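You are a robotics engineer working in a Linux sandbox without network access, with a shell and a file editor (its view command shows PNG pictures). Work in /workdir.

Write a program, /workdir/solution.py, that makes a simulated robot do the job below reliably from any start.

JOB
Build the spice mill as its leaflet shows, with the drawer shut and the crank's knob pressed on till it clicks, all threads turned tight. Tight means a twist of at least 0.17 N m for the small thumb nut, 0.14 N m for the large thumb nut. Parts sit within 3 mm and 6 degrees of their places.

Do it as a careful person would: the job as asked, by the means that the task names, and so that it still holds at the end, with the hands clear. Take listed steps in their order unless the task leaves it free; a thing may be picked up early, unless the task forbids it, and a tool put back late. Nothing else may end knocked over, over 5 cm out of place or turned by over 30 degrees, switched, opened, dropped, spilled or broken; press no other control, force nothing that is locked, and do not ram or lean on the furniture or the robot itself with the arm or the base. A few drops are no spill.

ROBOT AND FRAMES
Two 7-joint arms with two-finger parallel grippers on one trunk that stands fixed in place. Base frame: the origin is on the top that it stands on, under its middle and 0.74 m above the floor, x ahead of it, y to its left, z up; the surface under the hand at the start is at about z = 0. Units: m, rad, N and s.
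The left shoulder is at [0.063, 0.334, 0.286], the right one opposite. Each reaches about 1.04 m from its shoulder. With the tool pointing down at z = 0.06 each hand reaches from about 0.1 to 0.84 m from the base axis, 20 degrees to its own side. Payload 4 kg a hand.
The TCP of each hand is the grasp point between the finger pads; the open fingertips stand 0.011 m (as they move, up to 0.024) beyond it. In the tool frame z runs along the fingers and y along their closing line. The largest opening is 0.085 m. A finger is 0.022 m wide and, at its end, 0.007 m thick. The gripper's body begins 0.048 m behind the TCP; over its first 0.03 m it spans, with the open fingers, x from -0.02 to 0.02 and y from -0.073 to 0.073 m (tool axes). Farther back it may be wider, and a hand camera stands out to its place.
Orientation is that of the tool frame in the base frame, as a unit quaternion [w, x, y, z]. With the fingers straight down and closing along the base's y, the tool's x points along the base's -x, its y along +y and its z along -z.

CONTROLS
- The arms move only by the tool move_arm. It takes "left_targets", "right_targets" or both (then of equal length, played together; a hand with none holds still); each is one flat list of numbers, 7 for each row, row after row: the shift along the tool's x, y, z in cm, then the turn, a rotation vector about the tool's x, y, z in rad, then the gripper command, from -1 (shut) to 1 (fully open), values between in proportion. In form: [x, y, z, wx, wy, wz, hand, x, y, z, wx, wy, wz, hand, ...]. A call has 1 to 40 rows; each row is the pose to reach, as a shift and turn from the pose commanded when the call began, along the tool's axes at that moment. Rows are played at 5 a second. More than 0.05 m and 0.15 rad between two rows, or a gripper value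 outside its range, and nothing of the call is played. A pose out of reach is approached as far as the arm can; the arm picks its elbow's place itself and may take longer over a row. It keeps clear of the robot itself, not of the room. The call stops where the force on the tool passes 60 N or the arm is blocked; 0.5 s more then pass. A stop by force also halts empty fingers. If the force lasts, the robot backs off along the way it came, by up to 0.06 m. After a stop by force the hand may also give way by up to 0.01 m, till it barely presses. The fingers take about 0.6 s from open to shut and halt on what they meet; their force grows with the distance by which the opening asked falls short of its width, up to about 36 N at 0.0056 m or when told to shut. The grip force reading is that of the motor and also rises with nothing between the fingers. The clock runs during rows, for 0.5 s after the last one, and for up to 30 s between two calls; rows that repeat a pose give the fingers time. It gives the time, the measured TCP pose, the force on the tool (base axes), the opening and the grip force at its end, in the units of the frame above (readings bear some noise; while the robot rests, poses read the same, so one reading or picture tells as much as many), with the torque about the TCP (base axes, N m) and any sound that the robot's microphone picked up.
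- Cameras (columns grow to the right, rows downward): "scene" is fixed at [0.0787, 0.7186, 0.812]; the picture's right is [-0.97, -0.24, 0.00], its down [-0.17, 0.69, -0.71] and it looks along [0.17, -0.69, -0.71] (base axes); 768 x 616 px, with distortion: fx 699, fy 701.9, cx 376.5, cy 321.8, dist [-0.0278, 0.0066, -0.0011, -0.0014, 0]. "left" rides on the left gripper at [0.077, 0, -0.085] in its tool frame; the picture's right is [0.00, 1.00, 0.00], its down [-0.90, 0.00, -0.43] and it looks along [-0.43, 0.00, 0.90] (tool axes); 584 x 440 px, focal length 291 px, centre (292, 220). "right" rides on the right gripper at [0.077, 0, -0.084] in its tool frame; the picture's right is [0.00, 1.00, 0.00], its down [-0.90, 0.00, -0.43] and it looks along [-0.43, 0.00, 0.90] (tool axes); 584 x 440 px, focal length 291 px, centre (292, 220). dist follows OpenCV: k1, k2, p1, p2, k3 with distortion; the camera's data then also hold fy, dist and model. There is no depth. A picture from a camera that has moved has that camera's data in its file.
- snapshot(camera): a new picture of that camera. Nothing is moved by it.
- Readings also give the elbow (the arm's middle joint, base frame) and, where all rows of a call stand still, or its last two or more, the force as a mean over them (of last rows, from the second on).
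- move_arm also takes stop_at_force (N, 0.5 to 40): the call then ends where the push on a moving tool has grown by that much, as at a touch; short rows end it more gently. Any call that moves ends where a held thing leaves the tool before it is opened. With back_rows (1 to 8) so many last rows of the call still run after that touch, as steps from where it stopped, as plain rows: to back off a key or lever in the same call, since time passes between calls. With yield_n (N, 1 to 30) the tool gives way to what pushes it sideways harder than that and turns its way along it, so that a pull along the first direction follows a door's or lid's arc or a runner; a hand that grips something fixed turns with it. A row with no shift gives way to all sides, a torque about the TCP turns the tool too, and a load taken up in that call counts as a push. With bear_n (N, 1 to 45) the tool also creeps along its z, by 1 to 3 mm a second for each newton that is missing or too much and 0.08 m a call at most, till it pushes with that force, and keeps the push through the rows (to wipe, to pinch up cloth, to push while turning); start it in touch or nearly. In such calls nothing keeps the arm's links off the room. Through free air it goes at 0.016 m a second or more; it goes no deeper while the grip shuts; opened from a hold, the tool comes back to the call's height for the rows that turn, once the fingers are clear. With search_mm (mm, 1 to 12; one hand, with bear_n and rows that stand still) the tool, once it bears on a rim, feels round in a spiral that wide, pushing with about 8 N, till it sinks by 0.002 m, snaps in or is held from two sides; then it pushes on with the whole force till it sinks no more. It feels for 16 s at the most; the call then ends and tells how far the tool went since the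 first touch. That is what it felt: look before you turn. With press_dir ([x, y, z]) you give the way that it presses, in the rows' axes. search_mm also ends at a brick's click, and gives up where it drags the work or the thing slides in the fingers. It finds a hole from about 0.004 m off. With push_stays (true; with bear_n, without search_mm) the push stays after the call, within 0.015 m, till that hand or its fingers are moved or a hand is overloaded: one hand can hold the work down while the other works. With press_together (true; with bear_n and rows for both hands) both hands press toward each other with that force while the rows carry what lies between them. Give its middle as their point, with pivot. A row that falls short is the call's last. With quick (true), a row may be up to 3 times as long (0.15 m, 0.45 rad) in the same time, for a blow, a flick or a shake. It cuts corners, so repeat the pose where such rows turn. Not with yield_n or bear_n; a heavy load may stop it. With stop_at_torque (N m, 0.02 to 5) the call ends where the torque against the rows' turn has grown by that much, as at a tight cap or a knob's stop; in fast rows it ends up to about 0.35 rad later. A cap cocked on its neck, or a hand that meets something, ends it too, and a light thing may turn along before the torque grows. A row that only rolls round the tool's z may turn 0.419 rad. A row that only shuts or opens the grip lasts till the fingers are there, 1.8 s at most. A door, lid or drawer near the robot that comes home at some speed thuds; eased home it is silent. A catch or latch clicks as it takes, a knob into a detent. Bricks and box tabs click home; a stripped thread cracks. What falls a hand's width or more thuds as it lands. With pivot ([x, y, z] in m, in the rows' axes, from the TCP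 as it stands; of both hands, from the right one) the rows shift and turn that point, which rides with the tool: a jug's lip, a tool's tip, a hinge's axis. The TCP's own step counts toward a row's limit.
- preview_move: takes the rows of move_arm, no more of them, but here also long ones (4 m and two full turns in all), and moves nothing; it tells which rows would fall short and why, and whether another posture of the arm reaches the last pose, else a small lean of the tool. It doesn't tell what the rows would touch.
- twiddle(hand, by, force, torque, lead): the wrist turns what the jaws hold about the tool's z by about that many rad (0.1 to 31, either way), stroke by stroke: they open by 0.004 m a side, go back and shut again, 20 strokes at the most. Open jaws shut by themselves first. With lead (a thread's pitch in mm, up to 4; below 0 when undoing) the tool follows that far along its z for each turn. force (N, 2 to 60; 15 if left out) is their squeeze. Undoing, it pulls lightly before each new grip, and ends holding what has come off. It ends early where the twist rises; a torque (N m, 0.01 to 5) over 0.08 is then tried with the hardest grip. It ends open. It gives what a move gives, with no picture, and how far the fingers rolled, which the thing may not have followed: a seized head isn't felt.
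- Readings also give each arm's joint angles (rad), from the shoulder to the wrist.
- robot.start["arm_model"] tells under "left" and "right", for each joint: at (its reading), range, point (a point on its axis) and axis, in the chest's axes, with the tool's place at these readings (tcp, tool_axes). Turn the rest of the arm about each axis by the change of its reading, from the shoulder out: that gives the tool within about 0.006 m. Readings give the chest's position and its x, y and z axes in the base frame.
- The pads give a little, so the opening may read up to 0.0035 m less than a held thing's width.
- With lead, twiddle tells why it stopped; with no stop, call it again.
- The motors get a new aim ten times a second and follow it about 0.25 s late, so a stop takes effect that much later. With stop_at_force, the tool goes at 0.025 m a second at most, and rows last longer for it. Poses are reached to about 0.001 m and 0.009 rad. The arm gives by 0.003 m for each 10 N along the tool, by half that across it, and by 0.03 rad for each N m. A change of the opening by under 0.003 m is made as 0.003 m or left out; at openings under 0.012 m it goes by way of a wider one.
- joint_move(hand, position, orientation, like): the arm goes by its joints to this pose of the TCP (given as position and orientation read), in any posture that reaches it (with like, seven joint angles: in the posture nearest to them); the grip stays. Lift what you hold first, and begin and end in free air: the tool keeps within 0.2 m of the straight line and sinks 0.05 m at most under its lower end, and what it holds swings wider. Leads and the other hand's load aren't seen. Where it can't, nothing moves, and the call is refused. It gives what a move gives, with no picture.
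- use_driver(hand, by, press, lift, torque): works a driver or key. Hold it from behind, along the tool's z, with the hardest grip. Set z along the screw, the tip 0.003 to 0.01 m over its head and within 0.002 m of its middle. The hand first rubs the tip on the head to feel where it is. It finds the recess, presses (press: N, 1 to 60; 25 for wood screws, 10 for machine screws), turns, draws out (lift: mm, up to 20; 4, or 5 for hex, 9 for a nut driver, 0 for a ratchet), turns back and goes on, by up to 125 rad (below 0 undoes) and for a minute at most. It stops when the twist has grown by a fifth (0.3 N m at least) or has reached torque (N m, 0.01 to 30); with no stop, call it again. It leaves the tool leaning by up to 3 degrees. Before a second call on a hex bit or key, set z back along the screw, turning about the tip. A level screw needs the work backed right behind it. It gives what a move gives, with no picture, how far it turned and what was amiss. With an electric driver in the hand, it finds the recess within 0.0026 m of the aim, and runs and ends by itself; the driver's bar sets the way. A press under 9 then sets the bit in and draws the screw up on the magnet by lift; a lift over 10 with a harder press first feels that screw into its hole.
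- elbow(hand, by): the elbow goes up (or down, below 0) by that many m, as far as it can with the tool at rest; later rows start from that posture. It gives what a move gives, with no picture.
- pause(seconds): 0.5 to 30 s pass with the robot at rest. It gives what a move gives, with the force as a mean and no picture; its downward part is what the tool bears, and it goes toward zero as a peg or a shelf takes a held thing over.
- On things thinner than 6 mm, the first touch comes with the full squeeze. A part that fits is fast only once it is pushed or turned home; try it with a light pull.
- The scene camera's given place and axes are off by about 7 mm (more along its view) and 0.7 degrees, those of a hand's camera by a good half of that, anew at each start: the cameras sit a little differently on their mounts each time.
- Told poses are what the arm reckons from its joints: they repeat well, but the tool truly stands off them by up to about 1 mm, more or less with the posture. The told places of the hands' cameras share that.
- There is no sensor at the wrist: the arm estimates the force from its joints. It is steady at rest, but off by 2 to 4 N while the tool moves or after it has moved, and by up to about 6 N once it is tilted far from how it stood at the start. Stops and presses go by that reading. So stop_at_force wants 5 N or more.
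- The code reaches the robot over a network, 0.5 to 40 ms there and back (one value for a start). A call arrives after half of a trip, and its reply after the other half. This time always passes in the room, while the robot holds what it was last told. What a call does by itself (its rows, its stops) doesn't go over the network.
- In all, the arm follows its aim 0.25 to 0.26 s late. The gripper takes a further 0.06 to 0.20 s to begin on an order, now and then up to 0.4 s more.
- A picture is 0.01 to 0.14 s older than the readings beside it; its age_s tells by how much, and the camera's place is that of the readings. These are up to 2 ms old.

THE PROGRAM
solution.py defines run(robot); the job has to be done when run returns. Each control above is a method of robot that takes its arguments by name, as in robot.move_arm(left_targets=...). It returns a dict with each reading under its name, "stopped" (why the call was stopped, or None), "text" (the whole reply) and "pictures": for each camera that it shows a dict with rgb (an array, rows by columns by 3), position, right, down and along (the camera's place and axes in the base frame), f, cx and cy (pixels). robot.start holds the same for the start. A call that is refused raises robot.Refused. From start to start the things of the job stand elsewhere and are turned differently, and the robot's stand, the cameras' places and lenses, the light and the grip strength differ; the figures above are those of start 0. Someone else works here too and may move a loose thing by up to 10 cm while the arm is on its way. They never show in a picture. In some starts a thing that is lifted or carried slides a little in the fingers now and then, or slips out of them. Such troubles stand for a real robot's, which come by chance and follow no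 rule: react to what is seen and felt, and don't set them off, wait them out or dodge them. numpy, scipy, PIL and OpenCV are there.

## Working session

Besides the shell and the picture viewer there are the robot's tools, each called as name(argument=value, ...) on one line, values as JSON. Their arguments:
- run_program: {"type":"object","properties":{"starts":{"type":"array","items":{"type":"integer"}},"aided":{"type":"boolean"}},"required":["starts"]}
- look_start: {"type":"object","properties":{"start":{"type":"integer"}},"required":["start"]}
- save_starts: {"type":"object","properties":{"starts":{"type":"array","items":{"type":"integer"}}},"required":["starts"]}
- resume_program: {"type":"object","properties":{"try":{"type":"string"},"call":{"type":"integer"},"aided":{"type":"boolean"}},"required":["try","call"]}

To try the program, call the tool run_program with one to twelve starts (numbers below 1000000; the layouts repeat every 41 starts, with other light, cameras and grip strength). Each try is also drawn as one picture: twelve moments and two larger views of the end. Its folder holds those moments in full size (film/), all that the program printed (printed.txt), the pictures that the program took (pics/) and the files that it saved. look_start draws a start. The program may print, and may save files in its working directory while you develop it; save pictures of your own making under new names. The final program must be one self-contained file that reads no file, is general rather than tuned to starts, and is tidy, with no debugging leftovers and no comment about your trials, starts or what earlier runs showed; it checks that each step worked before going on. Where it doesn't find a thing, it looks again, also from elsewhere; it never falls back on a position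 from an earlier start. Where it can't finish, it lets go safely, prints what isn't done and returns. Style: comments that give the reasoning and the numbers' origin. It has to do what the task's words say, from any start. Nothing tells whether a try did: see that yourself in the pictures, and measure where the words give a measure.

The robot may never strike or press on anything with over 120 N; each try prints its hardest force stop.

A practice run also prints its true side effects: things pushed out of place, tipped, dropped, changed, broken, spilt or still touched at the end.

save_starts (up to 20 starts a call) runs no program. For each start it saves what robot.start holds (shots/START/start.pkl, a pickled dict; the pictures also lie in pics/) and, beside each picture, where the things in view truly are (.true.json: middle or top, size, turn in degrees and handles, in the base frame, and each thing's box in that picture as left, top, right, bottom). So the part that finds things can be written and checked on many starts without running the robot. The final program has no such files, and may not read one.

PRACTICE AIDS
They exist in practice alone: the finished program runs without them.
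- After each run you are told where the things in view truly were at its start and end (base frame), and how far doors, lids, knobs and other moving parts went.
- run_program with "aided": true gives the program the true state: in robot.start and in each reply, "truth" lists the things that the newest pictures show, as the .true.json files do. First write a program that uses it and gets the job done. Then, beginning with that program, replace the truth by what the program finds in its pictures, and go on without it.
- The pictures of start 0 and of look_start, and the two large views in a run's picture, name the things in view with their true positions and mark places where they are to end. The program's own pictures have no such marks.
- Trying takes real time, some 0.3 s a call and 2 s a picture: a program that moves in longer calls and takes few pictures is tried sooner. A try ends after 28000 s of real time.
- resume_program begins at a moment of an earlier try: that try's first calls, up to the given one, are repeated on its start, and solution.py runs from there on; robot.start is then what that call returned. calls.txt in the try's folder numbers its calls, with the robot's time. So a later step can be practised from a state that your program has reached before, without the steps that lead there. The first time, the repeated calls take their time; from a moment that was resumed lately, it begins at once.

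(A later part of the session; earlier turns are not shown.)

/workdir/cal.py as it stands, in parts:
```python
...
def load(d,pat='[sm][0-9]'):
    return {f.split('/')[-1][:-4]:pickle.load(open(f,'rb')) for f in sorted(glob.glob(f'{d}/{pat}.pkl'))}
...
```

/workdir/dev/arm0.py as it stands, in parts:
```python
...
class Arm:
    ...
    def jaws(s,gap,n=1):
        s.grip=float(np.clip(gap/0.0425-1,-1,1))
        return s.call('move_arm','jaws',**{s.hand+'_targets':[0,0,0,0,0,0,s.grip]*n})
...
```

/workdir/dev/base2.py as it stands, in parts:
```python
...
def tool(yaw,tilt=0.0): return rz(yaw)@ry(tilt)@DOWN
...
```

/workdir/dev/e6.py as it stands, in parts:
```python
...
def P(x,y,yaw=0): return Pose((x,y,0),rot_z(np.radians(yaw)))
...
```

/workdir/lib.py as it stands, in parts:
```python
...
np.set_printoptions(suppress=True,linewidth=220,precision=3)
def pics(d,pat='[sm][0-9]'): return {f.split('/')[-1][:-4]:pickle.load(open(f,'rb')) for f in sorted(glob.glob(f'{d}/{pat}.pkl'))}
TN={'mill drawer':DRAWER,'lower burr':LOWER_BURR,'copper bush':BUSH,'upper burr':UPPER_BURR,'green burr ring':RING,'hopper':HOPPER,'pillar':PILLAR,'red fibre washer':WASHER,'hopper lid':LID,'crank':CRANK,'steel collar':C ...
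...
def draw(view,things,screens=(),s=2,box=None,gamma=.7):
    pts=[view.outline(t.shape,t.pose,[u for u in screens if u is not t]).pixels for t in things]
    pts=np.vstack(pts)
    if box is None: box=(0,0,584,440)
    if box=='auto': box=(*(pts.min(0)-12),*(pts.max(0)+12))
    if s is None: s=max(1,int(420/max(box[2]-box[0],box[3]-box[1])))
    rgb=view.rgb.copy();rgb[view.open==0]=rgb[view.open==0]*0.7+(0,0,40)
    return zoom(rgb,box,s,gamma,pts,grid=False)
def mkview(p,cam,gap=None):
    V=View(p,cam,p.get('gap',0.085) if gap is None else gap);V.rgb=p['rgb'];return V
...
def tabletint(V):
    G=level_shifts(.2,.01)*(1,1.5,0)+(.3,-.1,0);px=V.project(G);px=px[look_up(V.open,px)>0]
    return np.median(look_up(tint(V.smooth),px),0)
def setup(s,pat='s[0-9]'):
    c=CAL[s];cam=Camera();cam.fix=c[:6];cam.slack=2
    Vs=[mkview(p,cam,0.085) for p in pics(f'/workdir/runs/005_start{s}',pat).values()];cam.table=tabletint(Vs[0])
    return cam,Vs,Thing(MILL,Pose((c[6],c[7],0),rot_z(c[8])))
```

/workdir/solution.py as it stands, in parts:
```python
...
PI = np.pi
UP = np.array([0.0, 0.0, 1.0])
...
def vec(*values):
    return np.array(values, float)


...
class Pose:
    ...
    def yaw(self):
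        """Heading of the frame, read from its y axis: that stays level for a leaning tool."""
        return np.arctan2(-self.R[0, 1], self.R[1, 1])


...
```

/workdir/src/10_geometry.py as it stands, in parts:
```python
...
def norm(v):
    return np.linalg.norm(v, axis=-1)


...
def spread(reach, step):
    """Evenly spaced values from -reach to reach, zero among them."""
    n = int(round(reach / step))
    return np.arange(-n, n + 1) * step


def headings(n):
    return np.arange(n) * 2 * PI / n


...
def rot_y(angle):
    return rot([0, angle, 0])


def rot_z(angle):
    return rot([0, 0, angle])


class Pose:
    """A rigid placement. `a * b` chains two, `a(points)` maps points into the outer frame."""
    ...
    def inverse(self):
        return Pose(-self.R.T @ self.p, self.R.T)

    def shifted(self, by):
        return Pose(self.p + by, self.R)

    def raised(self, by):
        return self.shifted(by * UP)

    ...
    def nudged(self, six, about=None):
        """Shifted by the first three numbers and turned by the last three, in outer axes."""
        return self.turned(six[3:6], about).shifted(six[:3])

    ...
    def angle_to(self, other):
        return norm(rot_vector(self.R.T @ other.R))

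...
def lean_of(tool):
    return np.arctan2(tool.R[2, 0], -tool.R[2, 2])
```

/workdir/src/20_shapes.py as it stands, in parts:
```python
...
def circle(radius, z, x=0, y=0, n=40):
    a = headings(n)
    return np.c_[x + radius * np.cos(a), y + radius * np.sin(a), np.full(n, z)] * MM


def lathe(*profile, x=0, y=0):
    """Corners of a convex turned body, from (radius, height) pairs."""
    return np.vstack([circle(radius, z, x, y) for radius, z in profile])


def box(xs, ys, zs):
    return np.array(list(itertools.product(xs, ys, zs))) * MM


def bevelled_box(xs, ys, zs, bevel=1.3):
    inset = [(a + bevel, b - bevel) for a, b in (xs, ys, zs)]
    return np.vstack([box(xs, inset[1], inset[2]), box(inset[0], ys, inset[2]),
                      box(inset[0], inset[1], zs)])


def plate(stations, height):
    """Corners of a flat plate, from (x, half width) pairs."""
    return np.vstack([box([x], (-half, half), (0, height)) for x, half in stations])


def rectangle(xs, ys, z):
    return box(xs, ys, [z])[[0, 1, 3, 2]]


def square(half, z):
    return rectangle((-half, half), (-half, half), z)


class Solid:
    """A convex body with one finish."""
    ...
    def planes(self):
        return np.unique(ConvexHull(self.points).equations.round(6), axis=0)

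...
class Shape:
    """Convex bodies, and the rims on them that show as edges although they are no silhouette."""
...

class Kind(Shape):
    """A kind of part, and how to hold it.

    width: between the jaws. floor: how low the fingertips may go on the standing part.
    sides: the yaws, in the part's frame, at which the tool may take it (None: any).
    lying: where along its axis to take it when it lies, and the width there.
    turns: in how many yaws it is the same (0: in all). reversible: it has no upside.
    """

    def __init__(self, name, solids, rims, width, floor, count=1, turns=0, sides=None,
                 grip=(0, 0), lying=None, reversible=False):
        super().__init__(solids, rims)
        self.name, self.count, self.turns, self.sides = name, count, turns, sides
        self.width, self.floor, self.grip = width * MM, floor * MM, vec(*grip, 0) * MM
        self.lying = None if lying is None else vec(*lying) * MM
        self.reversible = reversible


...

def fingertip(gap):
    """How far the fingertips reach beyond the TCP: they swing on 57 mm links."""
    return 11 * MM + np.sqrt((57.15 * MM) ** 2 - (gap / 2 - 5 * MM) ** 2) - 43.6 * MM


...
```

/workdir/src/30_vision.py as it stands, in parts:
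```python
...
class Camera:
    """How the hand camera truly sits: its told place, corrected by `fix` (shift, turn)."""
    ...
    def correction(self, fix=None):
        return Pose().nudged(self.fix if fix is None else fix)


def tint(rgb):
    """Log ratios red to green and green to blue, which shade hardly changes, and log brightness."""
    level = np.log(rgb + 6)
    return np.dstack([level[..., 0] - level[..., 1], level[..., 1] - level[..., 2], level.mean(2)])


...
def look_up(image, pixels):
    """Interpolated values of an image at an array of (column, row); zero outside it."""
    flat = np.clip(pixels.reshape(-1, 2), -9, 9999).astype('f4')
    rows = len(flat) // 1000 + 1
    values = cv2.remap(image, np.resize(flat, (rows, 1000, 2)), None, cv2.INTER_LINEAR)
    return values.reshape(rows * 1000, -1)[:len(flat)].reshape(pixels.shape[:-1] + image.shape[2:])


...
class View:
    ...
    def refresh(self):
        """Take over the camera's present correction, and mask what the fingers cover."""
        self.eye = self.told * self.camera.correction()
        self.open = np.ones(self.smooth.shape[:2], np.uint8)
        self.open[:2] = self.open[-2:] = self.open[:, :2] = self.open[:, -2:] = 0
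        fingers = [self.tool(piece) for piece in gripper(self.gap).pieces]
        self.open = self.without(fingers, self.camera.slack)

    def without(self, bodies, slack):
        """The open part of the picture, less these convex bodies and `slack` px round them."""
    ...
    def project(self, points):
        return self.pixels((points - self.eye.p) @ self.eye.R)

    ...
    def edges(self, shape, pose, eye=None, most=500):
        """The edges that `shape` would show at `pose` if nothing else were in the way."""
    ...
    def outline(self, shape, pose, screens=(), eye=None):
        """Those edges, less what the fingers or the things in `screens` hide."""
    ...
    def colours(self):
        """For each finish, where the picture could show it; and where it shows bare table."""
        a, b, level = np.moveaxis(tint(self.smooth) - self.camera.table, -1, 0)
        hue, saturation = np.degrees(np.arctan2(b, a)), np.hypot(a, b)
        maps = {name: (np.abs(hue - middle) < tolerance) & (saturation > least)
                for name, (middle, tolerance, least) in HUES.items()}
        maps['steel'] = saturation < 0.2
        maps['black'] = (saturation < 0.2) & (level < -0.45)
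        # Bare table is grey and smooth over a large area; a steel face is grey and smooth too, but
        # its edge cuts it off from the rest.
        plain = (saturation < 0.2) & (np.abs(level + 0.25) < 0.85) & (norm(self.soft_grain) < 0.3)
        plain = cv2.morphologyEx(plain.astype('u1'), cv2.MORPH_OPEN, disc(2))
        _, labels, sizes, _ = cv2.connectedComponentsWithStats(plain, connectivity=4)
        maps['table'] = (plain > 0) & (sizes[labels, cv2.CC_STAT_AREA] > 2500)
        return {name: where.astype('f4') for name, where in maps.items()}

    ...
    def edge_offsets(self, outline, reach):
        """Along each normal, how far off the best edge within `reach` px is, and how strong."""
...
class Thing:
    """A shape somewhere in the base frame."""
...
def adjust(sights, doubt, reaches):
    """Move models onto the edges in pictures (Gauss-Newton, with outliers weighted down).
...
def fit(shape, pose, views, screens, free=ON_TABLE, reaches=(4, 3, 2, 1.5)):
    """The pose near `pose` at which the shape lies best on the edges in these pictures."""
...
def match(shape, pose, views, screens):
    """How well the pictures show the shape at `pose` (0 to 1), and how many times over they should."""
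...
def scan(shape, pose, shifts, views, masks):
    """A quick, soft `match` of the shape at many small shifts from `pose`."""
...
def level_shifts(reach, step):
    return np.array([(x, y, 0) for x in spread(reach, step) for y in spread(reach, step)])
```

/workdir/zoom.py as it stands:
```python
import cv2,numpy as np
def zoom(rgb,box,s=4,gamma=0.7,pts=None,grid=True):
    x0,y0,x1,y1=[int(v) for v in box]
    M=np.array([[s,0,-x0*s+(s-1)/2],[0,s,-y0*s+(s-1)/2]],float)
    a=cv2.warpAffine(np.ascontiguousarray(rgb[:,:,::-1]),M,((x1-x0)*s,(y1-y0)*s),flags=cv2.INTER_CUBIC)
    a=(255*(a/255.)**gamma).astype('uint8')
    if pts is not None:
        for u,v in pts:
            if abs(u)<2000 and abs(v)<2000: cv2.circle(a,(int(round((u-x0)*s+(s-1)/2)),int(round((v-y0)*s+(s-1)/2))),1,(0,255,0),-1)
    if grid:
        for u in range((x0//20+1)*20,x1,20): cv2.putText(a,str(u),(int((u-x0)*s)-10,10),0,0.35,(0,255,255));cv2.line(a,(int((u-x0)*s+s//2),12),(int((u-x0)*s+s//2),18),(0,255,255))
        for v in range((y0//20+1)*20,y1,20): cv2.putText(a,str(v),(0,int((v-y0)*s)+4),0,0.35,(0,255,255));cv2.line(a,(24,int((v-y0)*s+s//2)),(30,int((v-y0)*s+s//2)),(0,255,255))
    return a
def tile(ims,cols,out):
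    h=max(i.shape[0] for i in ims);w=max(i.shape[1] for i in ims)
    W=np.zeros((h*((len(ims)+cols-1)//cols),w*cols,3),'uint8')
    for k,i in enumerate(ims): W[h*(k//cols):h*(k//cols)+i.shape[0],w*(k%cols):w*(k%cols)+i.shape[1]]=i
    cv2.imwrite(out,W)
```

View /workdir/v/a.png

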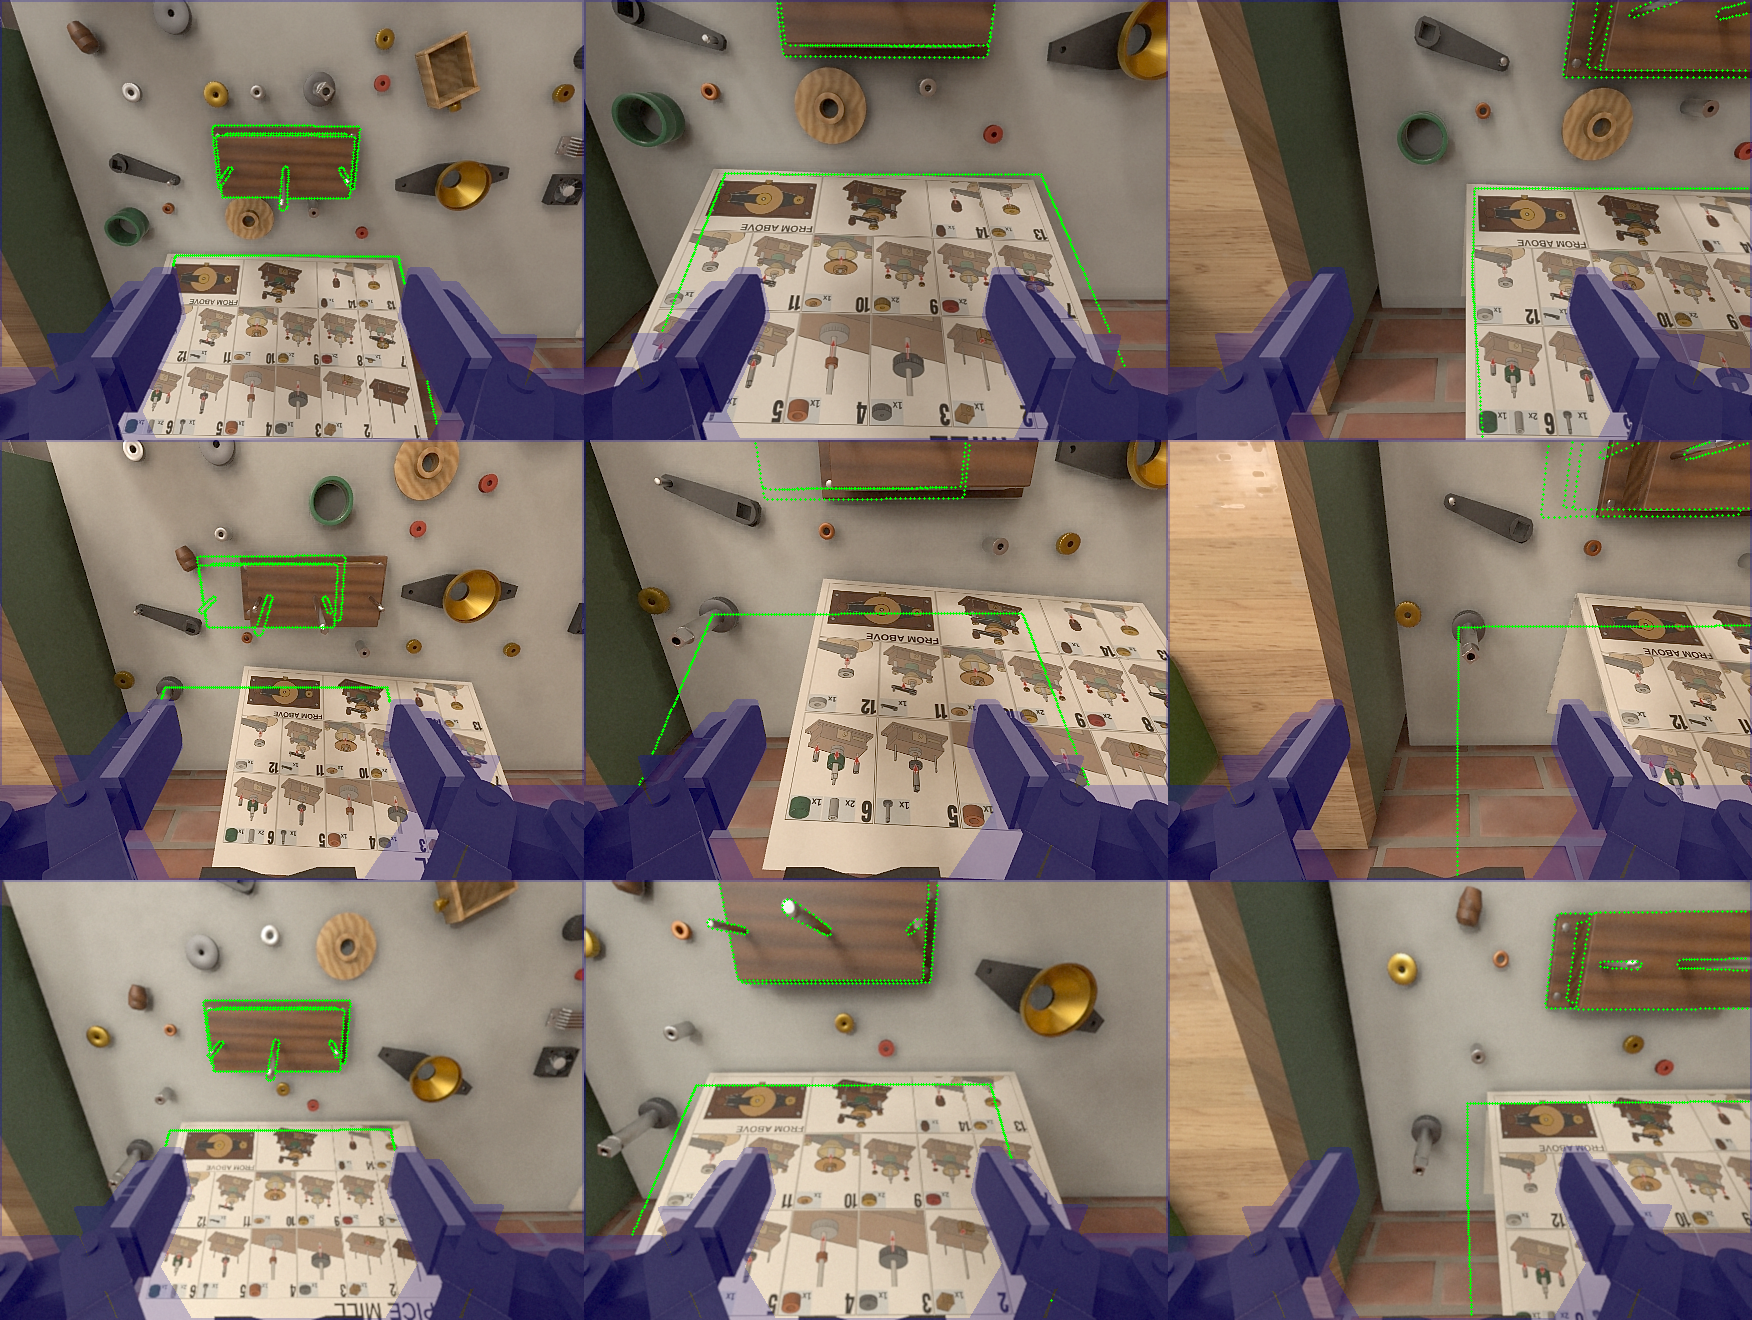

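```bash
cd /workdir; python3 - <<'E'
s=open('src/20_shapes.py').read()
a=s.index('class Kind(Shape):');b=s.index('def fingertip')
s=s[:a]+'''class Hold:
    """A way to take a standing part, in its frame and in millimetres.

    width: between the jaws. floor: how low the fingertips may go. at: where the jaws' middle is.
    sides: the yaws at which the tool may stand (None: any). spare: the jaws' play on each side.
    """

    def __init__(self, width, floor, at=(0, 0), sides=None, spare=6):
        self.width, self.floor, self.at, self.sides = width * MM, floor * MM, vec(*at, 0) * MM, sides
        self.opening = min(width + 2 * spare, 85) * MM


class Kind(Shape):
    """A kind of part.

    turns: in how many yaws it is the same (0: in all). reversible: it has no upside.
    tilts: the angles at which it can rest, the one in which it is laid out first.
    waist: where along its axis to take it when it lies, and its width there (mm).
    """

    def __init__(self, name, solids, rims, holds, count=1, turns=0, reversible=False,
                 tilts=(0,), waist=None):
        super().__init__(solids, rims)
        self.name, self.holds, self.count, self.turns = name, holds, count, turns
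        self.reversible, self.tilts = reversible, tilts
        self.waist = None if waist is None else vec(*waist) * MM

    def resting(self, tilt):
        """Its pose on a level top, with its middle over the origin."""
        R = rot_y(tilt)
        return Pose(-np.r_[(R @ self.middle)[:2], (self.points @ R[2]).min()], R)


def tube(name, finish, radius, bore, height, floor, count=1):
    return Kind(name, [Solid(lathe((radius, 0), (radius, height)), finish)],
                [circle(bore, height), circle(bore, 0)], [Hold(2 * radius, floor)], count,
                reversible=True, tilts=(0, PI / 2), waist=(0.7 * height, 2 * radius))


def thumb_nut(name, radius, boss, bore, count):
    return Kind(name, [Solid(lathe((radius, 4.2), (radius, 14)), 'brass'),
                       Solid(lathe((boss, 0), (boss, 4.2)), 'brass')],
                [circle(bore, 14), circle(bore, 0)], [Hold(2 * radius, 3.5)], count,
                tilts=(0, PI / 2, PI), waist=(9, 2 * radius))


LOWER_BURR = tube('lower burr', 'steel', 22.5, 4.4, 14, 1.5)
BUSH = tube('copper bush', 'copper', 9, 4.4, 10, 1.5)
PILLAR = tube('pillar', 'steel', 9, 3.4, 36.5, 17, count=2)
RING = tube('burr ring', 'green', 29, 24, 36, 17)
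WASHER = tube('washer', 'red', 11, 3.4, 8, 1.5, count=2)
COLLAR = tube('collar', 'steel', 13, 4.4, 8, 1.5)
SMALL_NUT = thumb_nut('small thumb nut', 11.7, 7.5, 3.3, 2)
LARGE_NUT = thumb_nut('large thumb nut', 16.7, 9.5, 4.3, 1)
# Fallen over, the upper burr rests on its disc and its square, 10 degrees past level.
UPPER_BURR = Kind(
    'upper burr',
    [Solid(lathe((22.5, 0), (22.5, 16)), 'steel'), Solid(lathe((10, 16), (10, 85)), 'steel'),
     Solid(box((-7, 7), (-7, 7), (85, 102)), 'steel')],
    [circle(4.4, 102), square(7, 102)], [Hold(14, 86.5, sides=headings(4))],
    turns=4, tilts=(0, np.radians(100)), waist=(55, 20))
HOPPER = Kind(
    'hopper',
    [Solid(lathe((18, 8.3), (40, 39), (40, 45)), 'brass'),
     Solid(plate([(-90, 9), (-22, 27), (22, 27), (90, 9)], 8.3), 'black')],
    [circle(37, 45), circle(3.5, 8.3, x=78), circle(3.5, 8.3, x=-78)], [Hold(80, 28)], turns=2)
LID = Kind(
    'lid',
    [Solid(lathe((42, 5.5), (42, 10)), 'wood'), Solid(lathe((17, 10), (17, 22)), 'wood'),
     Solid(lathe((35, 0), (35, 5.5)), 'wood')],
    [circle(10.8, 22)], [Hold(34, 11.5)])
CRANK = Kind(
    'crank',
    [Solid(plate([(-12.8, 7), (-5, 13.5), (3, 13.5), (89.7, 7.9), (94, 3.8)], 7.7), 'black'),
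     Solid(lathe((13.5, 7.7), (13.5, 15.6)), 'black'),
     Solid(lathe((3.7, 7.7), (3.7, 26.5), (2.7, 27.5), x=85), 'steel')],
    [square(7.5, 15.6)], [Hold(27, 1.5, sides=headings(2))], turns=1)
# The drawer's x runs from its knob to its back, so that in the mill it has the mill's yaw. It is
# held across its width, or by its front above the knob, which lets the tool lean sideways.
DRAWER = Kind(
    'drawer',
    [Solid(box((-24, 46), (-27.5, 27.5), (0, 34)), 'wood'),
     Solid(box((-30, -24), (-27.7, 27.7), (0, 38.5)), 'wood'),
     Solid(lathe((8, -46), (8, -37))[:, [2, 0, 1]] + 21 * MM * UP, 'brass')],
    [rectangle((-24, 42.4), (-23.9, 23.9), 34)],
    [Hold(55.4, 18, (-22, 0), headings(2)), Hold(6, 30, (-27, 0), headings(2) + PI / 2, spare=4)],
    turns=1)
KNOB = Kind(
    'knob', [Solid(lathe((8.9, 0), (12.8, 12.6), (12.6, 28.6), (8.7, 34)), 'walnut')],
    [circle(3.8, 0)], [Hold(25.6, 14)], tilts=(PI / 2, 0, PI), waist=(20.5, 25.6))

# Large and distinct parts come first: they are found first and can't be taken for small ones.
KINDS = [HOPPER, DRAWER, LID, RING, CRANK, UPPER_BURR, LOWER_BURR, LARGE_NUT, KNOB, WASHER,
         SMALL_NUT, BUSH, PILLAR, COLLAR]

# The mill's frame lies on the table under the centre rod; its drawer opens toward -x.
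STUD_Y, ROD_TOP, STUD_TOP, DECK = 78 * MM, 202.7 * MM, 129.6 * MM, 66 * MM
MILL = Shape(
    [Solid(bevelled_box((-43.8, 43.8), (-93.8, 93.8), (54.3, 66.3)), 'walnut'),
     Solid(bevelled_box((-49.7, 49.7), (-111.7, 111.7), (0, 12.5)), 'walnut'),
     Solid(box((-40, 40), (-90, 90), (12.5, 54.3)), 'walnut'),
     Solid(lathe((4, 66.3), (4, 201.5), (3, 202.7)))]
    + [Solid(lathe((3, 66.3), (3, 128.5), (2, 129.6), y=y)) for y in (-78, 78)])
# An A3 card that leans back by 30 degrees behind the mill; its frame is under its lower edge.
LEAFLET = Shape([Solid(np.vstack([box((0, 1), (-210, 210), [3]),
                                  box((149, 150), (-210, 210), [261])]), 'paper')])
# The edge of the kitchen counter's top, which runs along the table's right side.
COUNTER_EDGE = Shape([Solid(box((-200, 250), (-1, 0), (130, 170)))])


'''+s[b:]
open('src/20_shapes.py','w').write(s)
s=open('src/30_vision.py').read()
s=s.replace("""        maps['black'] = (saturation < 0.2) & (level < -0.45)
""","""        maps['black'] = (saturation < 0.2) & (level < -0.45)
        maps['paper'] = (saturation < 0.3) & (level > 0)
""").replace("(np.abs(level + 0.25) < 0.85)","(level > -1.1)")
s+='''

def spots(finish, height, size, zone, views, masks, most=25):
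    """Places in `zone` (x range, y range) that show a patch of this finish, at this height."""
    step = 4 * MM
    cells = np.stack(np.meshgrid(*(np.arange(*ends, step) for ends in zone), [height]), -1)[:, :, 0]
    total, shown = np.zeros(cells.shape[:2]), np.zeros(cells.shape[:2])
    for view, mask in zip(views, masks):
        pixels = view.project(cells)
        total += look_up(view.colours[finish] * (1 - view.colours['table']) * mask, pixels)
        shown += look_up(mask, pixels)
    evidence = cv2.GaussianBlur(total / (shown + 0.2), (0, 0), 0.5 * size / step)
    found = []
    while len(found) < most and evidence.max() > 0.15:
        found.append(cells[np.unravel_index(evidence.argmax(), evidence.shape)])
        evidence[norm(cells - found[-1]) < 20 * MM + 0.3 * size] = 0
    return [spot * (1, 1, 0) for spot in found]


def best_fits(shape, starts, shifts, views, masks, screens, most=5, reaches=(5, 3, 2, 1.5)):
    """Scan round each group of poses, fit the best few closely: (quality, pose), best first."""
    leads = []
    for group in starts:
        scores = np.array([scan(shape, pose, shifts, views, masks) for pose in group])
        for _ in range(min(2, len(group))):     # a part may pass for itself turned end for end
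            i, j = np.unravel_index(scores.argmax(), scores.shape)
            leads.append((scores[i, j], group[i].shifted(shifts[j])))
            scores[[group[i].angle_to(pose) < 1.2 for pose in group]] = -1
    fits = []
    for score, pose in sorted(leads, key=lambda lead: -lead[0]):
        if len(fits) < most and score > 0.04 and not any(
                norm(pose.p - other.p) < 5 * MM and pose.angle_to(other) < 0.3 for _, other in fits):
            pose = fit(shape, pose, views, screens, reaches=reaches)
            quality, shown = match(shape, pose, views, screens)
            fits.append((quality * min(1, shown / 0.6), pose))
    return sorted(fits, key=lambda found: -found[0])
'''
open('src/30_vision.py','w').write(s)
E
cat > t12.py <<'E'
exec(open('lib.py').read())
for s in range(40):
    p=pickle.load(open(f'shots/{s}/start.pkl','rb'))['pictures']['right'];cam=Camera();V=mkview(p,cam);cam.table=tabletint(V)
    t=time.time();sp=spots('walnut',0.06,0.05,((.15,.6),(-.8,.3)),[V],[V.open],3)
    F=best_fits(MILL,[[Pose(q,rot_z(a)) for a in spread(.12,.04)] for q in sp],level_shifts(.045,.003),[V],[V.open],[],3)
    print(s,V.tool.p,len(sp),[(round(float(q),2),*P.p[:2].round(3).tolist(),round(float(P.yaw),3)) for q,P in F],round(time.time()-t,1))
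E
python3 t12.py
```

```text
0 [ 0.307 -0.217  0.414] 3 [(0.57, 0.34, -0.055, 0.002), (0.32, 0.34, -0.067, 0.001)] 0.2
1 [ 0.399 -0.483  0.405] 3 [(0.62, 0.39, -0.099, 0.008), (0.39, 0.39, -0.128, 0.0), (0.22, 0.25, -0.578, 0.009)] 0.2
2 [ 0.314 -0.208  0.49 ] 3 [(0.64, 0.342, -0.055, -0.003), (0.43, 0.341, -0.077, -0.026)] 0.2
3 [ 0.301 -0.225  0.489] 3 [(0.62, 0.396, -0.105, 0.004), (0.37, 0.396, -0.124, 0.004)] 0.2
4 [ 0.387 -0.248  0.384] 3 [(0.64, 0.399, -0.103, -0.002), (0.39, 0.399, -0.125, -0.003)] 0.2
5 [ 0.41  -0.466  0.437] 3 [(0.49, 0.337, -0.051, 0.008), (0.42, 0.338, -0.106, 0.008), (0.31, 0.338, -0.126, 0.008)] 0.2
6 [ 0.298 -0.229  0.421] 3 [(0.58, 0.348, -0.052, 0.001), (0.5, 0.345, -0.056, -0.027)] 0.2
7 [ 0.263 -0.378  0.488] 3 [(0.61, 0.393, -0.308, 0.003), (0.33, 0.393, -0.319, 0.004)] 0.2
8 [ 0.346 -0.419  0.452] 3 [(0.68, 0.389, -0.1, 0.003), (0.33, 0.388, -0.134, -0.013)] 0.2
9 [ 0.329 -0.321  0.413] 3 [(0.64, 0.398, -0.109, -0.004)] 0.2
10 [ 0.25  -0.281  0.475] 3 [(0.68, 0.388, -0.399, -0.002)] 0.2
11 [ 0.316 -0.205  0.431] 3 [(0.63, 0.343, -0.05, 0.002), (0.36, 0.343, -0.073, 0.0)] 0.2
12 [ 0.294 -0.235  0.475] 3 [(0.66, 0.346, -0.05, -0.006), (0.43, 0.344, -0.074, -0.057)] 0.2
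13 [ 0.309 -0.341  0.416] 3 [(0.63, 0.344, -0.059, 0.004), (0.31, 0.333, -0.085, 0.002)] 0.2
14 [ 0.325 -0.325  0.425] 3 [(0.67, 0.337, -0.052, 0.005)] 0.2
15 [ 0.342 -0.422  0.429] 3 [(0.66, 0.391, -0.196, 0.009)] 0.2
16 [ 0.332 -0.318  0.396] 3 [(0.66, 0.394, -0.205, 0.007), (0.37, 0.395, -0.225, 0.006)] 0.2
17 [ 0.063 -0.677  0.444] 3 [(0.57, 0.399, -0.553, 0.012), (0.28, 0.4, -0.574, 0.005)] 0.2
18 [ 0.4   -0.44   0.427] 3 [(0.56, 0.399, -0.118, -0.005), (0.34, 0.4, -0.142, -0.009)] 0.2
19 [ 0.307 -0.342  0.454] 3 [(0.65, 0.395, -0.105, 0.013), (0.36, 0.395, -0.11, 0.014)] 0.2
20 [ 0.332 -0.506  0.392] 3 [(0.62, 0.401, -0.104, -0.011), (0.38, 0.399, -0.132, -0.031), (0.24, 0.399, -0.168, -0.03)] 0.2
21 [ 0.36  -0.286  0.39 ] 3 [(0.61, 0.342, -0.056, -0.001)] 0.2
22 [ 0.314 -0.207  0.46 ] 3 [(0.69, 0.345, -0.063, -0.008), (0.42, 0.344, -0.085, -0.022)] 0.2
23 [ 0.292 -0.237  0.48 ] 3 [(0.67, 0.392, -0.107, 0.001), (0.39, 0.392, -0.116, 0.001)] 0.2
24 [ 0.341 -0.507  0.405] 3 [(0.53, 0.391, -0.109, 0.004), (0.36, 0.39, -0.135, -0.002), (0.04, 0.553, -0.479, -0.122)] 0.2
25 [ 0.306 -0.219  0.472] 3 [(0.67, 0.39, -0.108, -0.002), (0.4, 0.39, -0.123, -0.001)] 0.2
26 [ 0.338 -0.425  0.439] 3 [(0.58, 0.395, -0.309, -0.005), (0.31, 0.395, -0.329, -0.116)] 0.2
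27 [ 0.397 -0.486  0.392] 3 [(0.64, 0.404, -0.3, -0.002), (0.37, 0.404, -0.307, -0.004)] 0.2
28 [ 0.385 -0.548  0.405] 3 [(0.62, 0.396, -0.304, -0.006)] 0.2
29 [ 0.269 -0.263  0.462] 3 [(0.69, 0.338, -0.157, -0.005), (0.4, 0.338, -0.175, -0.004)] 0.2
30 [ 0.345 -0.304  0.397] 3 [(0.69, 0.391, -0.109, 0.009), (0.53, 0.391, -0.112, 0.011)] 0.2
31 [ 0.282 -0.363  0.484] 3 [(0.58, 0.34, -0.046, 0.012)] 0.2
32 [ 0.358 -0.514  0.387] 3 [(0.69, 0.391, -0.505, 0.009), (0.36, 0.391, -0.493, 0.008)] 0.2
33 [ 0.364 -0.402  0.45 ] 3 [(0.64, 0.401, -0.203, -0.004)] 0.2
34 [ 0.297 -0.35   0.477] 3 [(0.58, 0.39, -0.207, 0.011), (0.35, 0.389, -0.213, 0.035)] 0.2
35 [ 0.25  -0.281  0.469] 3 [(0.56, 0.391, -0.298, 0.007), (0.36, 0.391, -0.306, 0.005)] 0.2
36 [ 0.326 -0.435  0.45 ] 3 [(0.64, 0.395, -0.502, 0.011)] 0.2
37 [ 0.332 -0.176  0.418] 3 [(0.62, 0.341, -0.056, 0.0)] 0.2
38 [ 0.062 -0.677  0.433] 3 [(0.48, 0.391, -0.504, 0.009), (0.31, 0.391, -0.527, 0.008), (0.1, 0.38, -0.58, -0.145)] 0.2
39 [ 0.267 -0.265  0.491] 3 [(0.61, 0.343, -0.058, -0.001), (0.35, 0.343, -0.082, -0.001)] 0.2
```

```bash
cd /workdir; cat > src/40_scene.py <<'E'

# ---------------------------------------------------------------- the scene

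class Trouble(Exception):
    """Something that keeps the job from going on."""


class Part(Thing):
    """A part of the mill. It is LOOSE on some top, LOST from sight, HELD or MOUNTED."""

    LOOSE, LOST, HELD, MOUNTED = range(4)

    def __init__(self, kind, pose, state=LOOSE):
        super().__init__(kind, pose)
        self.kind, self.state, self.fell = kind, state, False

    @property
    def standing(self):
        return self.pose.R[2, 2] > 0.9


SEEN = 0.4      # a `match` from here on means that the thing is there; wrong ones stay near 0.3


class Scene:
    """What is known about the table: the mill, the room round it and the parts."""

    def __init__(self):
        self.camera = Camera()
        self.mill = self.leaflet = self.counter = None
        self.parts = []
        self.strays = np.zeros((0, 3))      # points on things that aren't the mill's

    def things(self, *but):
        present = [p for p in self.parts if p.state in (Part.LOOSE, Part.MOUNTED)]
        return [t for t in [self.mill, self.leaflet] + present if t and t not in but]

    def loose(self, *but):
        return [p for p in self.parts if p.state == Part.LOOSE and p not in but]

    def masks(self, views, *but):
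        """In each picture, where no known thing is."""
        bodies = [body for thing in self.things(*but) for body in thing.bodies]
        return [view.without(bodies, 1) for view in views]

    @property
    def zone(self):
        """Where the mill's parts can be. Half a metre to its left another kit begins."""
        return (-0.03, self.wall), (self.counter, self.mill.pose.p[1] + 0.5)

    @property
    def wall(self):
        """The leaflet's top nearly touches the wall."""
        return self.leaflet.bodies[0][:, 0].max()

    def find_mill(self, view):
        """Look for the mill in one picture, before the camera is calibrated."""
        ahead = view.project(level_shifts(0.2, 0.01) + (0.3, -0.15, 0))
        ahead = ahead[look_up(view.open, ahead) > 0]
        if len(ahead) < 200:
            return False
        self.camera.table = np.median(look_up(tint(view.smooth), ahead), axis=0)
        places = spots('walnut', DECK, 0.05, ((0.15, 0.6), (-0.8, 0.4)), [view], [view.open], most=3)
        starts = [[Pose(place, rot_z(yaw)) for yaw in spread(0.24, 0.04)] for place in places]
        fits = best_fits(MILL, starts, level_shifts(0.045, 0.003), [view], [view.open], [])
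        if fits and fits[0][0] > SEEN:
            self.mill = Thing(MILL, fits[0][1])
        return self.mill is not None

    def calibrate(self, views):
        """Fit the camera's mount and the mill's place together, to pictures from all sides.

        The mount is off by some 4 mm and 0.4 degrees; each picture also gets a small shift of
        its own for the error of the arm's reckoning.
        """
        def placer(view, k):
            return lambda x: ((view.told * self.camera.correction(x[:6])).shifted(x[k:k + 3]),
                              self.mill.pose.nudged([x[6], x[7], 0, 0, 0, x[8]]))

        sights = [(view, MILL, [], np.r_[0:9, k:k + 3], placer(view, k))
                  for view, k in zip(views, itertools.count(9, 3))]
        doubt = np.r_[[4 * MM] * 3, [0.008] * 3, 8 * MM, 8 * MM, 0.02, [0.4 * MM] * 3 * len(views)]
        x = adjust(sights, doubt, (12, 12, 8, 6, 4, 3, 2, 1.5, 1.5))
        self.camera.fix, self.camera.slack = x[:6], 2
        self.mill.pose = sights[0][-1](x)[1]
        for view in views:
            view.refresh()
        return match(MILL, self.mill.pose, views, [])[0] > SEEN

    def find_room(self, views):
        """Find the leaflet behind the mill and the counter to its right."""
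        mill, masks = self.mill.pose, self.masks(views)
        starts = [[mill * Pose((0.18, y, 0), rot_z(yaw)) for yaw in spread(0.24, 0.015)]
                  for y in spread(0.14, 0.14)]
        leaflets = best_fits(LEAFLET, starts, level_shifts(0.072, 0.004), views, masks, [self.mill])
        starts = [[mill * Pose((0, -0.42, 0), rot_z(yaw)) for yaw in spread(0.24, 0.015)]]
        across = spread(0.2, 0.002)[:, None] * mill.R[:, 1]
        counters = best_fits(COUNTER_EDGE, starts, across, views, masks, [self.mill])
        if not (leaflets and counters and min(leaflets[0][0], counters[0][0]) > 0.25):
            return False
        self.leaflet = Thing(LEAFLET, leaflets[0][1])
        self.counter = counters[0][1](COUNTER_EDGE.points)[:, 1].max()
        return True

    def search(self, part, views, zone, floor=0.0):
        """The best place for a part in these pictures, on a top at `floor`: (quality, pose)."""
        kind, fits = part.kind, []
        others = self.things(part)
        masks = self.masks(views, part, *([self.mill] if floor else []))
        for tilt in kind.tilts if part.fell else kind.tilts[:1]:
            rest = kind.resting(tilt).raised(floor)
            main = rest(kind.solids[0].points)
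            size = min(np.ptp(main[:, 0]), np.ptp(main[:, 1])) / 2
            # Yaws are tried so closely that the outline's ends move by 6 mm from one to the next.
            turns = kind.turns if abs(np.sin(tilt)) < 0.5 else 1
            steps = int(np.ceil(2 * PI * norm(rest(kind.points)[:, :2]).max() / 0.006))
            yaws = headings(steps // turns) / turns if turns else [0]
            offset = main.mean(0) * (1, 1, 0)
            starts = [[Pose(spot - rot_z(yaw) @ offset, rot_z(yaw)) * rest for yaw in yaws]
                      for spot in spots(kind.solids[0].finish, 0.3 * main[:, 2].min()
                                        + 0.7 * main[:, 2].max(), size, zone, views, masks)]
            fits += best_fits(kind, starts, level_shifts(0.015, 0.0025), views, masks, others)
        fits = [found for found in fits if not any(
            overlap(Thing(kind, found[1]), other) for other in others if other is not self.leaflet)]
        return max(fits, key=lambda found: found[0], default=(0, None))

    def find_parts(self, views):
        """Look for every part that isn't accounted for."""
        if not self.parts:
            self.parts = [Part(kind, None, Part.LOST) for kind in KINDS for _ in range(kind.count)]
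        for part in self.parts:
            if part.state == Part.LOST:
                quality, pose = self.search(part, views, self.zone)
                part.quality = quality
                if quality > SEEN:
                    part.pose, part.state = pose, Part.LOOSE


def overlap(a, b):
    """Whether two things would take up the same room, by more than 1.5 mm."""
    for one, other in ((a, b), (b, a)):
        probes = np.vstack([body.mean(0) + share * (body - body.mean(0))
                            for body in one.bodies for share in (0, 0.5, 0.9)])
        probes = other.pose.inverse()(probes)
        for solid in other.shape.solids:
            if (probes @ solid.planes[:, :3].T + solid.planes[:, 3]).max(1).min() < -1.5 * MM:
                return True
    return False
E
cat > t13.py <<'E'
exec(open('lib.py').read())
CAL2={}
for s in map(int,sys.argv[1:]):
    P=pics(f'runs/005_start{s}');res=[]
    for names in ([*P],['s0','s1','s2','s3','s4','s5','s6'],['s0','s1','s2','s3','s4','s5','s6','m0','m1','m2','m3'],['s0','s1','s2','s3','s4','s5','s6','m1','m2']):
        S=Scene();Vs={k:mkview(P[k],S.camera,0.085) for k in names};S.find_mill(Vs['s0']);t=time.time();ok=S.calibrate(list(Vs.values()))
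        print(s,len(names),ok,S.camera.fix*1e3,S.mill.pose.p[:2]*1e3,round(S.mill.pose.yaw,4),round(time.time()-t,1));res.append((S,Vs))
    S,Vs=res[0];CAL2[s]=np.r_[S.camera.fix,S.mill.pose.p[:2],S.mill.pose.yaw]
pickle.dump(CAL2,open('cal.pkl','wb'))
E
python3 t13.py 0 5 7 16 17 22; python3 - <<'E'
exec(open('/workdir/lib.py').read())
for k,p in pics('/workdir/runs/005_start7').items(): T=Pose(p['tcp'],p['R']);print(k,T.p,round(T.yaw,2),round(lean_of(T),2))
E
```

```text
0 13 True [-2.536  0.058  9.641 -2.981  4.099 -3.307] [343.169 -56.898] 0.0027 0.8
0 7 True [ -1.881  -4.101   7.072 -16.294   2.056  -3.013] [343.343 -57.171] 0.003 0.4
0 11 True [-2.654 -1.31   8.922 -7.209  4.217 -2.596] [343.147 -56.991] 0.0028 0.7
0 9 True [ -1.668  -3.935   7.325 -16.417   1.837  -3.665] [343.452 -57.077] 0.0019 0.5
5 13 True [ 1.011  1.47   2.209 -2.918 -1.383  1.995] [342.893 -57.086] 0.0017 0.6
5 7 True [ 0.637  0.197  1.15  -4.345 -0.703  3.23 ] [342.035 -56.871] 0.0015 0.3
5 11 True [ 0.522  0.616  1.617 -5.617 -0.227  2.953] [342.962 -57.026] 0.0019 0.5
5 9 True [  0.118  -0.3     1.159 -10.43    1.316   2.32 ] [343.717 -56.973] 0.003 0.4
7 13 True [-1.052  0.464  1.278 -1.441  4.394  2.443] [ 395.225 -307.18 ] -0.0003 0.6
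7 7 True [-0.378  0.492  0.93  -1.962  3.652  1.463] [ 395.047 -307.172] 0.0007 0.3
7 11 True [-0.994  0.37   1.12  -1.915  4.413  2.165] [ 395.2   -307.196] -0.0001 0.6
7 9 True [-0.965 -0.137  0.867 -3.514  4.637  2.041] [ 395.098 -307.164] -0.0002 0.4
16 13 True [ 1.644 -1.284  9.125 -0.746 -1.768  2.304] [ 394.169 -206.543] -0.0014 0.6
16 7 True [ 1.05  -1.647  8.915 -1.536 -0.498  3.304] [ 394.118 -206.44 ] -0.0015 0.3
16 11 True [ 1.307 -1.198  9.183 -0.382 -1.181  2.929] [ 394.154 -206.493] -0.0015 0.5
16 9 True [ 0.798 -1.592  9.138 -1.278  0.071  3.543] [ 394.135 -206.418] -0.0015 0.4
17 13 True [-0.716 -3.02   8.85  -2.379 -3.393  0.72 ] [ 394.906 -556.991] 0.0017 0.6
17 7 True [-0.799 -3.986  7.961 -5.756 -3.313  1.103] [ 394.745 -557.108] 0.002 0.3
17 11 True [-0.703 -3.061  8.777 -2.632 -3.415  0.766] [ 394.874 -556.996] 0.0018 0.5
17 9 True [-0.558 -3.354  8.606 -3.448 -3.633  0.542] [ 394.847 -557.035] 0.0016 0.4
22 13 True [ 2.399 -1.049  5.302  0.594  5.827 -4.995] [344.935 -59.382] 0.0004 0.6
22 7 True [ 2.16  -2.068  5.114 -1.769  5.602 -4.903] [344.948 -59.494] 0.0011 0.3
22 11 True [ 2.458 -0.984  5.299  0.753  5.794 -5.127] [344.917 -59.46 ] 0.0007 0.5
22 9 True [ 3.984 -1.453  5.444 -0.305  3.393 -6.64 ] [344.943 -59.105] 0.0014 0.4
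m0 [ 0.367 -0.308  0.259] 3.14 0.0
m1 [ 0.388 -0.337  0.25 ] -1.57 -0.01
m2 [ 0.388 -0.277  0.25 ] 1.56 0.01
m3 [ 0.388 -0.308  0.249] -0.01 -0.0
m4 [ 0.307 -0.307  0.249] -0.01 -0.3
m5 [ 0.438 -0.308  0.249] -0.0 0.4
s0 [ 0.368 -0.288  0.39 ] -0.0 0.0
s1 [ 0.477 -0.058  0.3  ] 0.0 0.0
s2 [ 0.498 -0.263  0.301] -0.0 0.0
s3 [ 0.469 -0.528  0.301] -0.01 -0.0
s4 [ 0.248 -0.556  0.301] -3.14 0.0
s5 [ 0.258 -0.306  0.3  ] 3.14 0.0
s6 [ 0.241 -0.036  0.297] 3.14 0.0
```

```bash
cd /workdir; cat > t14.py <<'E'
exec(open('lib.py').read())
ims=[]
for s,n in ((7,'s1'),(7,'shut'),(0,'s1'),(0,'shut')):
    cam,Vs,mill=setup(s);p=pics(f'runs/005_start{s}',n)[n];g=0.085 if n!='shut' else 0.0
    V=mkview(p,cam,g);print(p.get('gap'),p.keys());y=g/2/MM;tip=fingertip(g)/MM
    sh=Shape([Solid(box((-11,11),(k*y,k*(y+7)),(tip-38,tip))) for k in (1,-1)],[rectangle((0,1),(0,1),0)*0+box([11],(k*y,k*(y+7)),(tip-38,tip))[[0,1,3,2]] for k in (1,-1)])
    px=V.edges(sh,V.tool).pixels
    if g: ims+=[zoom(V.rgb,(90,260,220,390),4,.6,px,False),zoom(V.rgb,(370,260,500,390),4,.6,px,False)]
    else: ims+=[zoom(V.rgb,(227,230,357,360),4,.6,px,False)]
tile(ims,3,'v/a.png')
E
python3 t14.py
```

```text
0.0852 dict_keys(['position', 'right', 'down', 'along', 'f', 'cx', 'cy', 'age_s', 'rgb', 'tcp', 'R', 'gap'])
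0.0 dict_keys(['position', 'right', 'down', 'along', 'f', 'cx', 'cy', 'age_s', 'rgb', 'tcp', 'R', 'gap'])
0.0851 dict_keys(['position', 'right', 'down', 'along', 'f', 'cx', 'cy', 'age_s', 'rgb', 'tcp', 'R', 'gap'])
0.0 dict_keys(['position', 'right', 'down', 'along', 'f', 'cx', 'cy', 'age_s', 'rgb', 'tcp', 'R', 'gap'])
```

View /workdir/v/a.png

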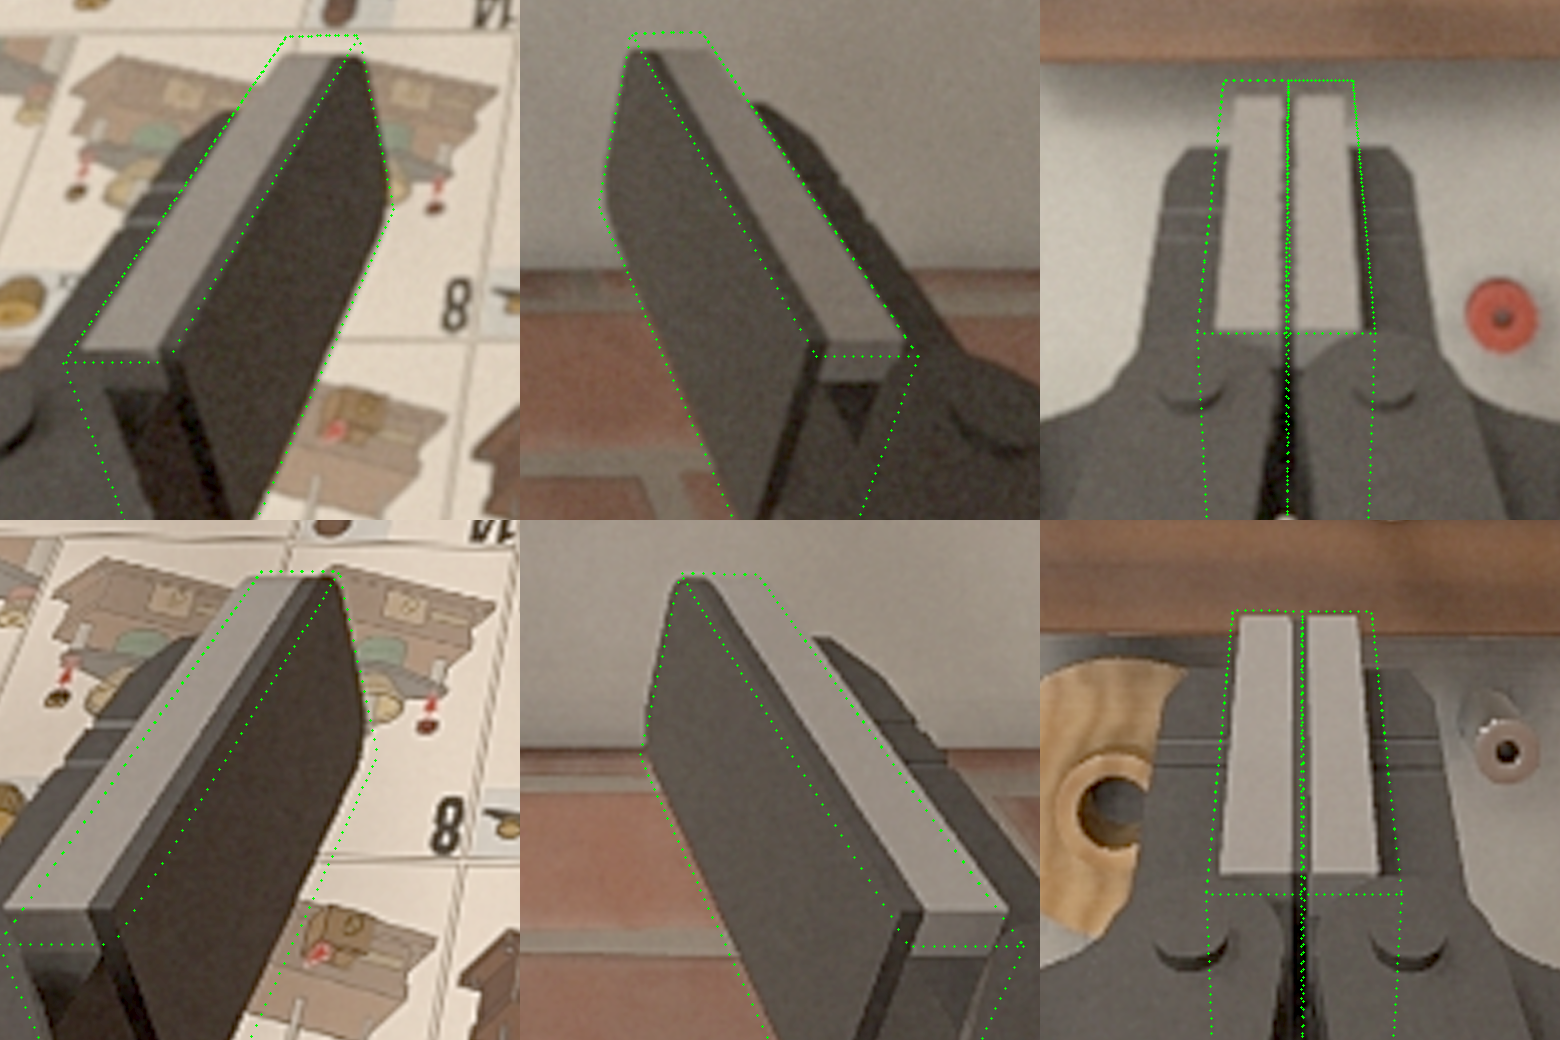

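```bash
cd /workdir; cat > t14.py <<'E'
exec(open('lib.py').read())
ims=[]
cam,Vs,mill=setup(0,'[sm][0-9]')
for V in Vs:
    o=V.outline(MILL,mill.pose);off,st=V.edge_offsets(o,3);print(V.f,V.centre,len(off),np.percentile(np.abs(off[st>6]),[25,50,75,90]),match(MILL,mill.pose,[V],[]))
for i in (0,1,3,4,8,11): ims.append(draw(Vs[i],[mill],s=None,box='auto'))
ims=[draw(Vs[i],[mill],s=2,box=(130,0,450,260)) for i in (0,1,3,4,8,11)]
tile(ims,3,'v/a.png')
E
python3 t14.py
```

```text
290.9 [291.5 219.5] 287 [0.667 1.58  2.037 2.665] (np.float64(0.45601104650401997), np.float64(1.0))
290.9 [291.5 219.5] 224 [0.437 0.633 0.981 1.771] (np.float64(0.6485415905425538), np.float64(0.7697594501718213))
290.9 [291.5 219.5] 298 [0.445 0.864 1.107 1.828] (np.float64(0.6349439326989907), np.float64(1.0))
290.9 [291.5 219.5] 345 [0.052 0.287 0.685 1.788] (np.float64(0.6750018405717909), np.float64(1.0))
290.9 [291.5 219.5] 357 [0.122 0.428 0.804 1.957] (np.float64(0.651406136229475), np.float64(1.0))
290.9 [291.5 219.5] 227 [0.142 0.418 0.762 2.022] (np.float64(0.7143418473422224), np.float64(1.0))
290.9 [291.5 219.5] 359 [0.15  0.397 0.975 2.527] (np.float64(0.6425188681392581), np.float64(1.0))
290.9 [291.5 219.5] 180 [0.217 0.46  0.83  1.483] (np.float64(0.7259530298287215), np.float64(0.5202312138728323))
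290.9 [291.5 219.5] 159 [0.724 1.491 1.596 1.799] (np.float64(0.5109920996236738), np.float64(0.4608695652173913))
290.9 [291.5 219.5] 134 [0.232 0.572 1.104 1.464] (np.float64(0.6149949235934327), np.float64(0.3785310734463277))
290.9 [291.5 219.5] 179 [0.836 1.487 1.732 2.223] (np.float64(0.44353040301509056), np.float64(0.5359281437125748))
290.9 [291.5 219.5] 245 [0.154 0.379 1.479 1.964] (np.float64(0.5813612136047214), np.float64(0.8193979933110368))
290.9 [291.5 219.5] 143 [0.529 1.588 2.493 2.643] (np.float64(0.36288150061806884), np.float64(0.403954802259887))
```

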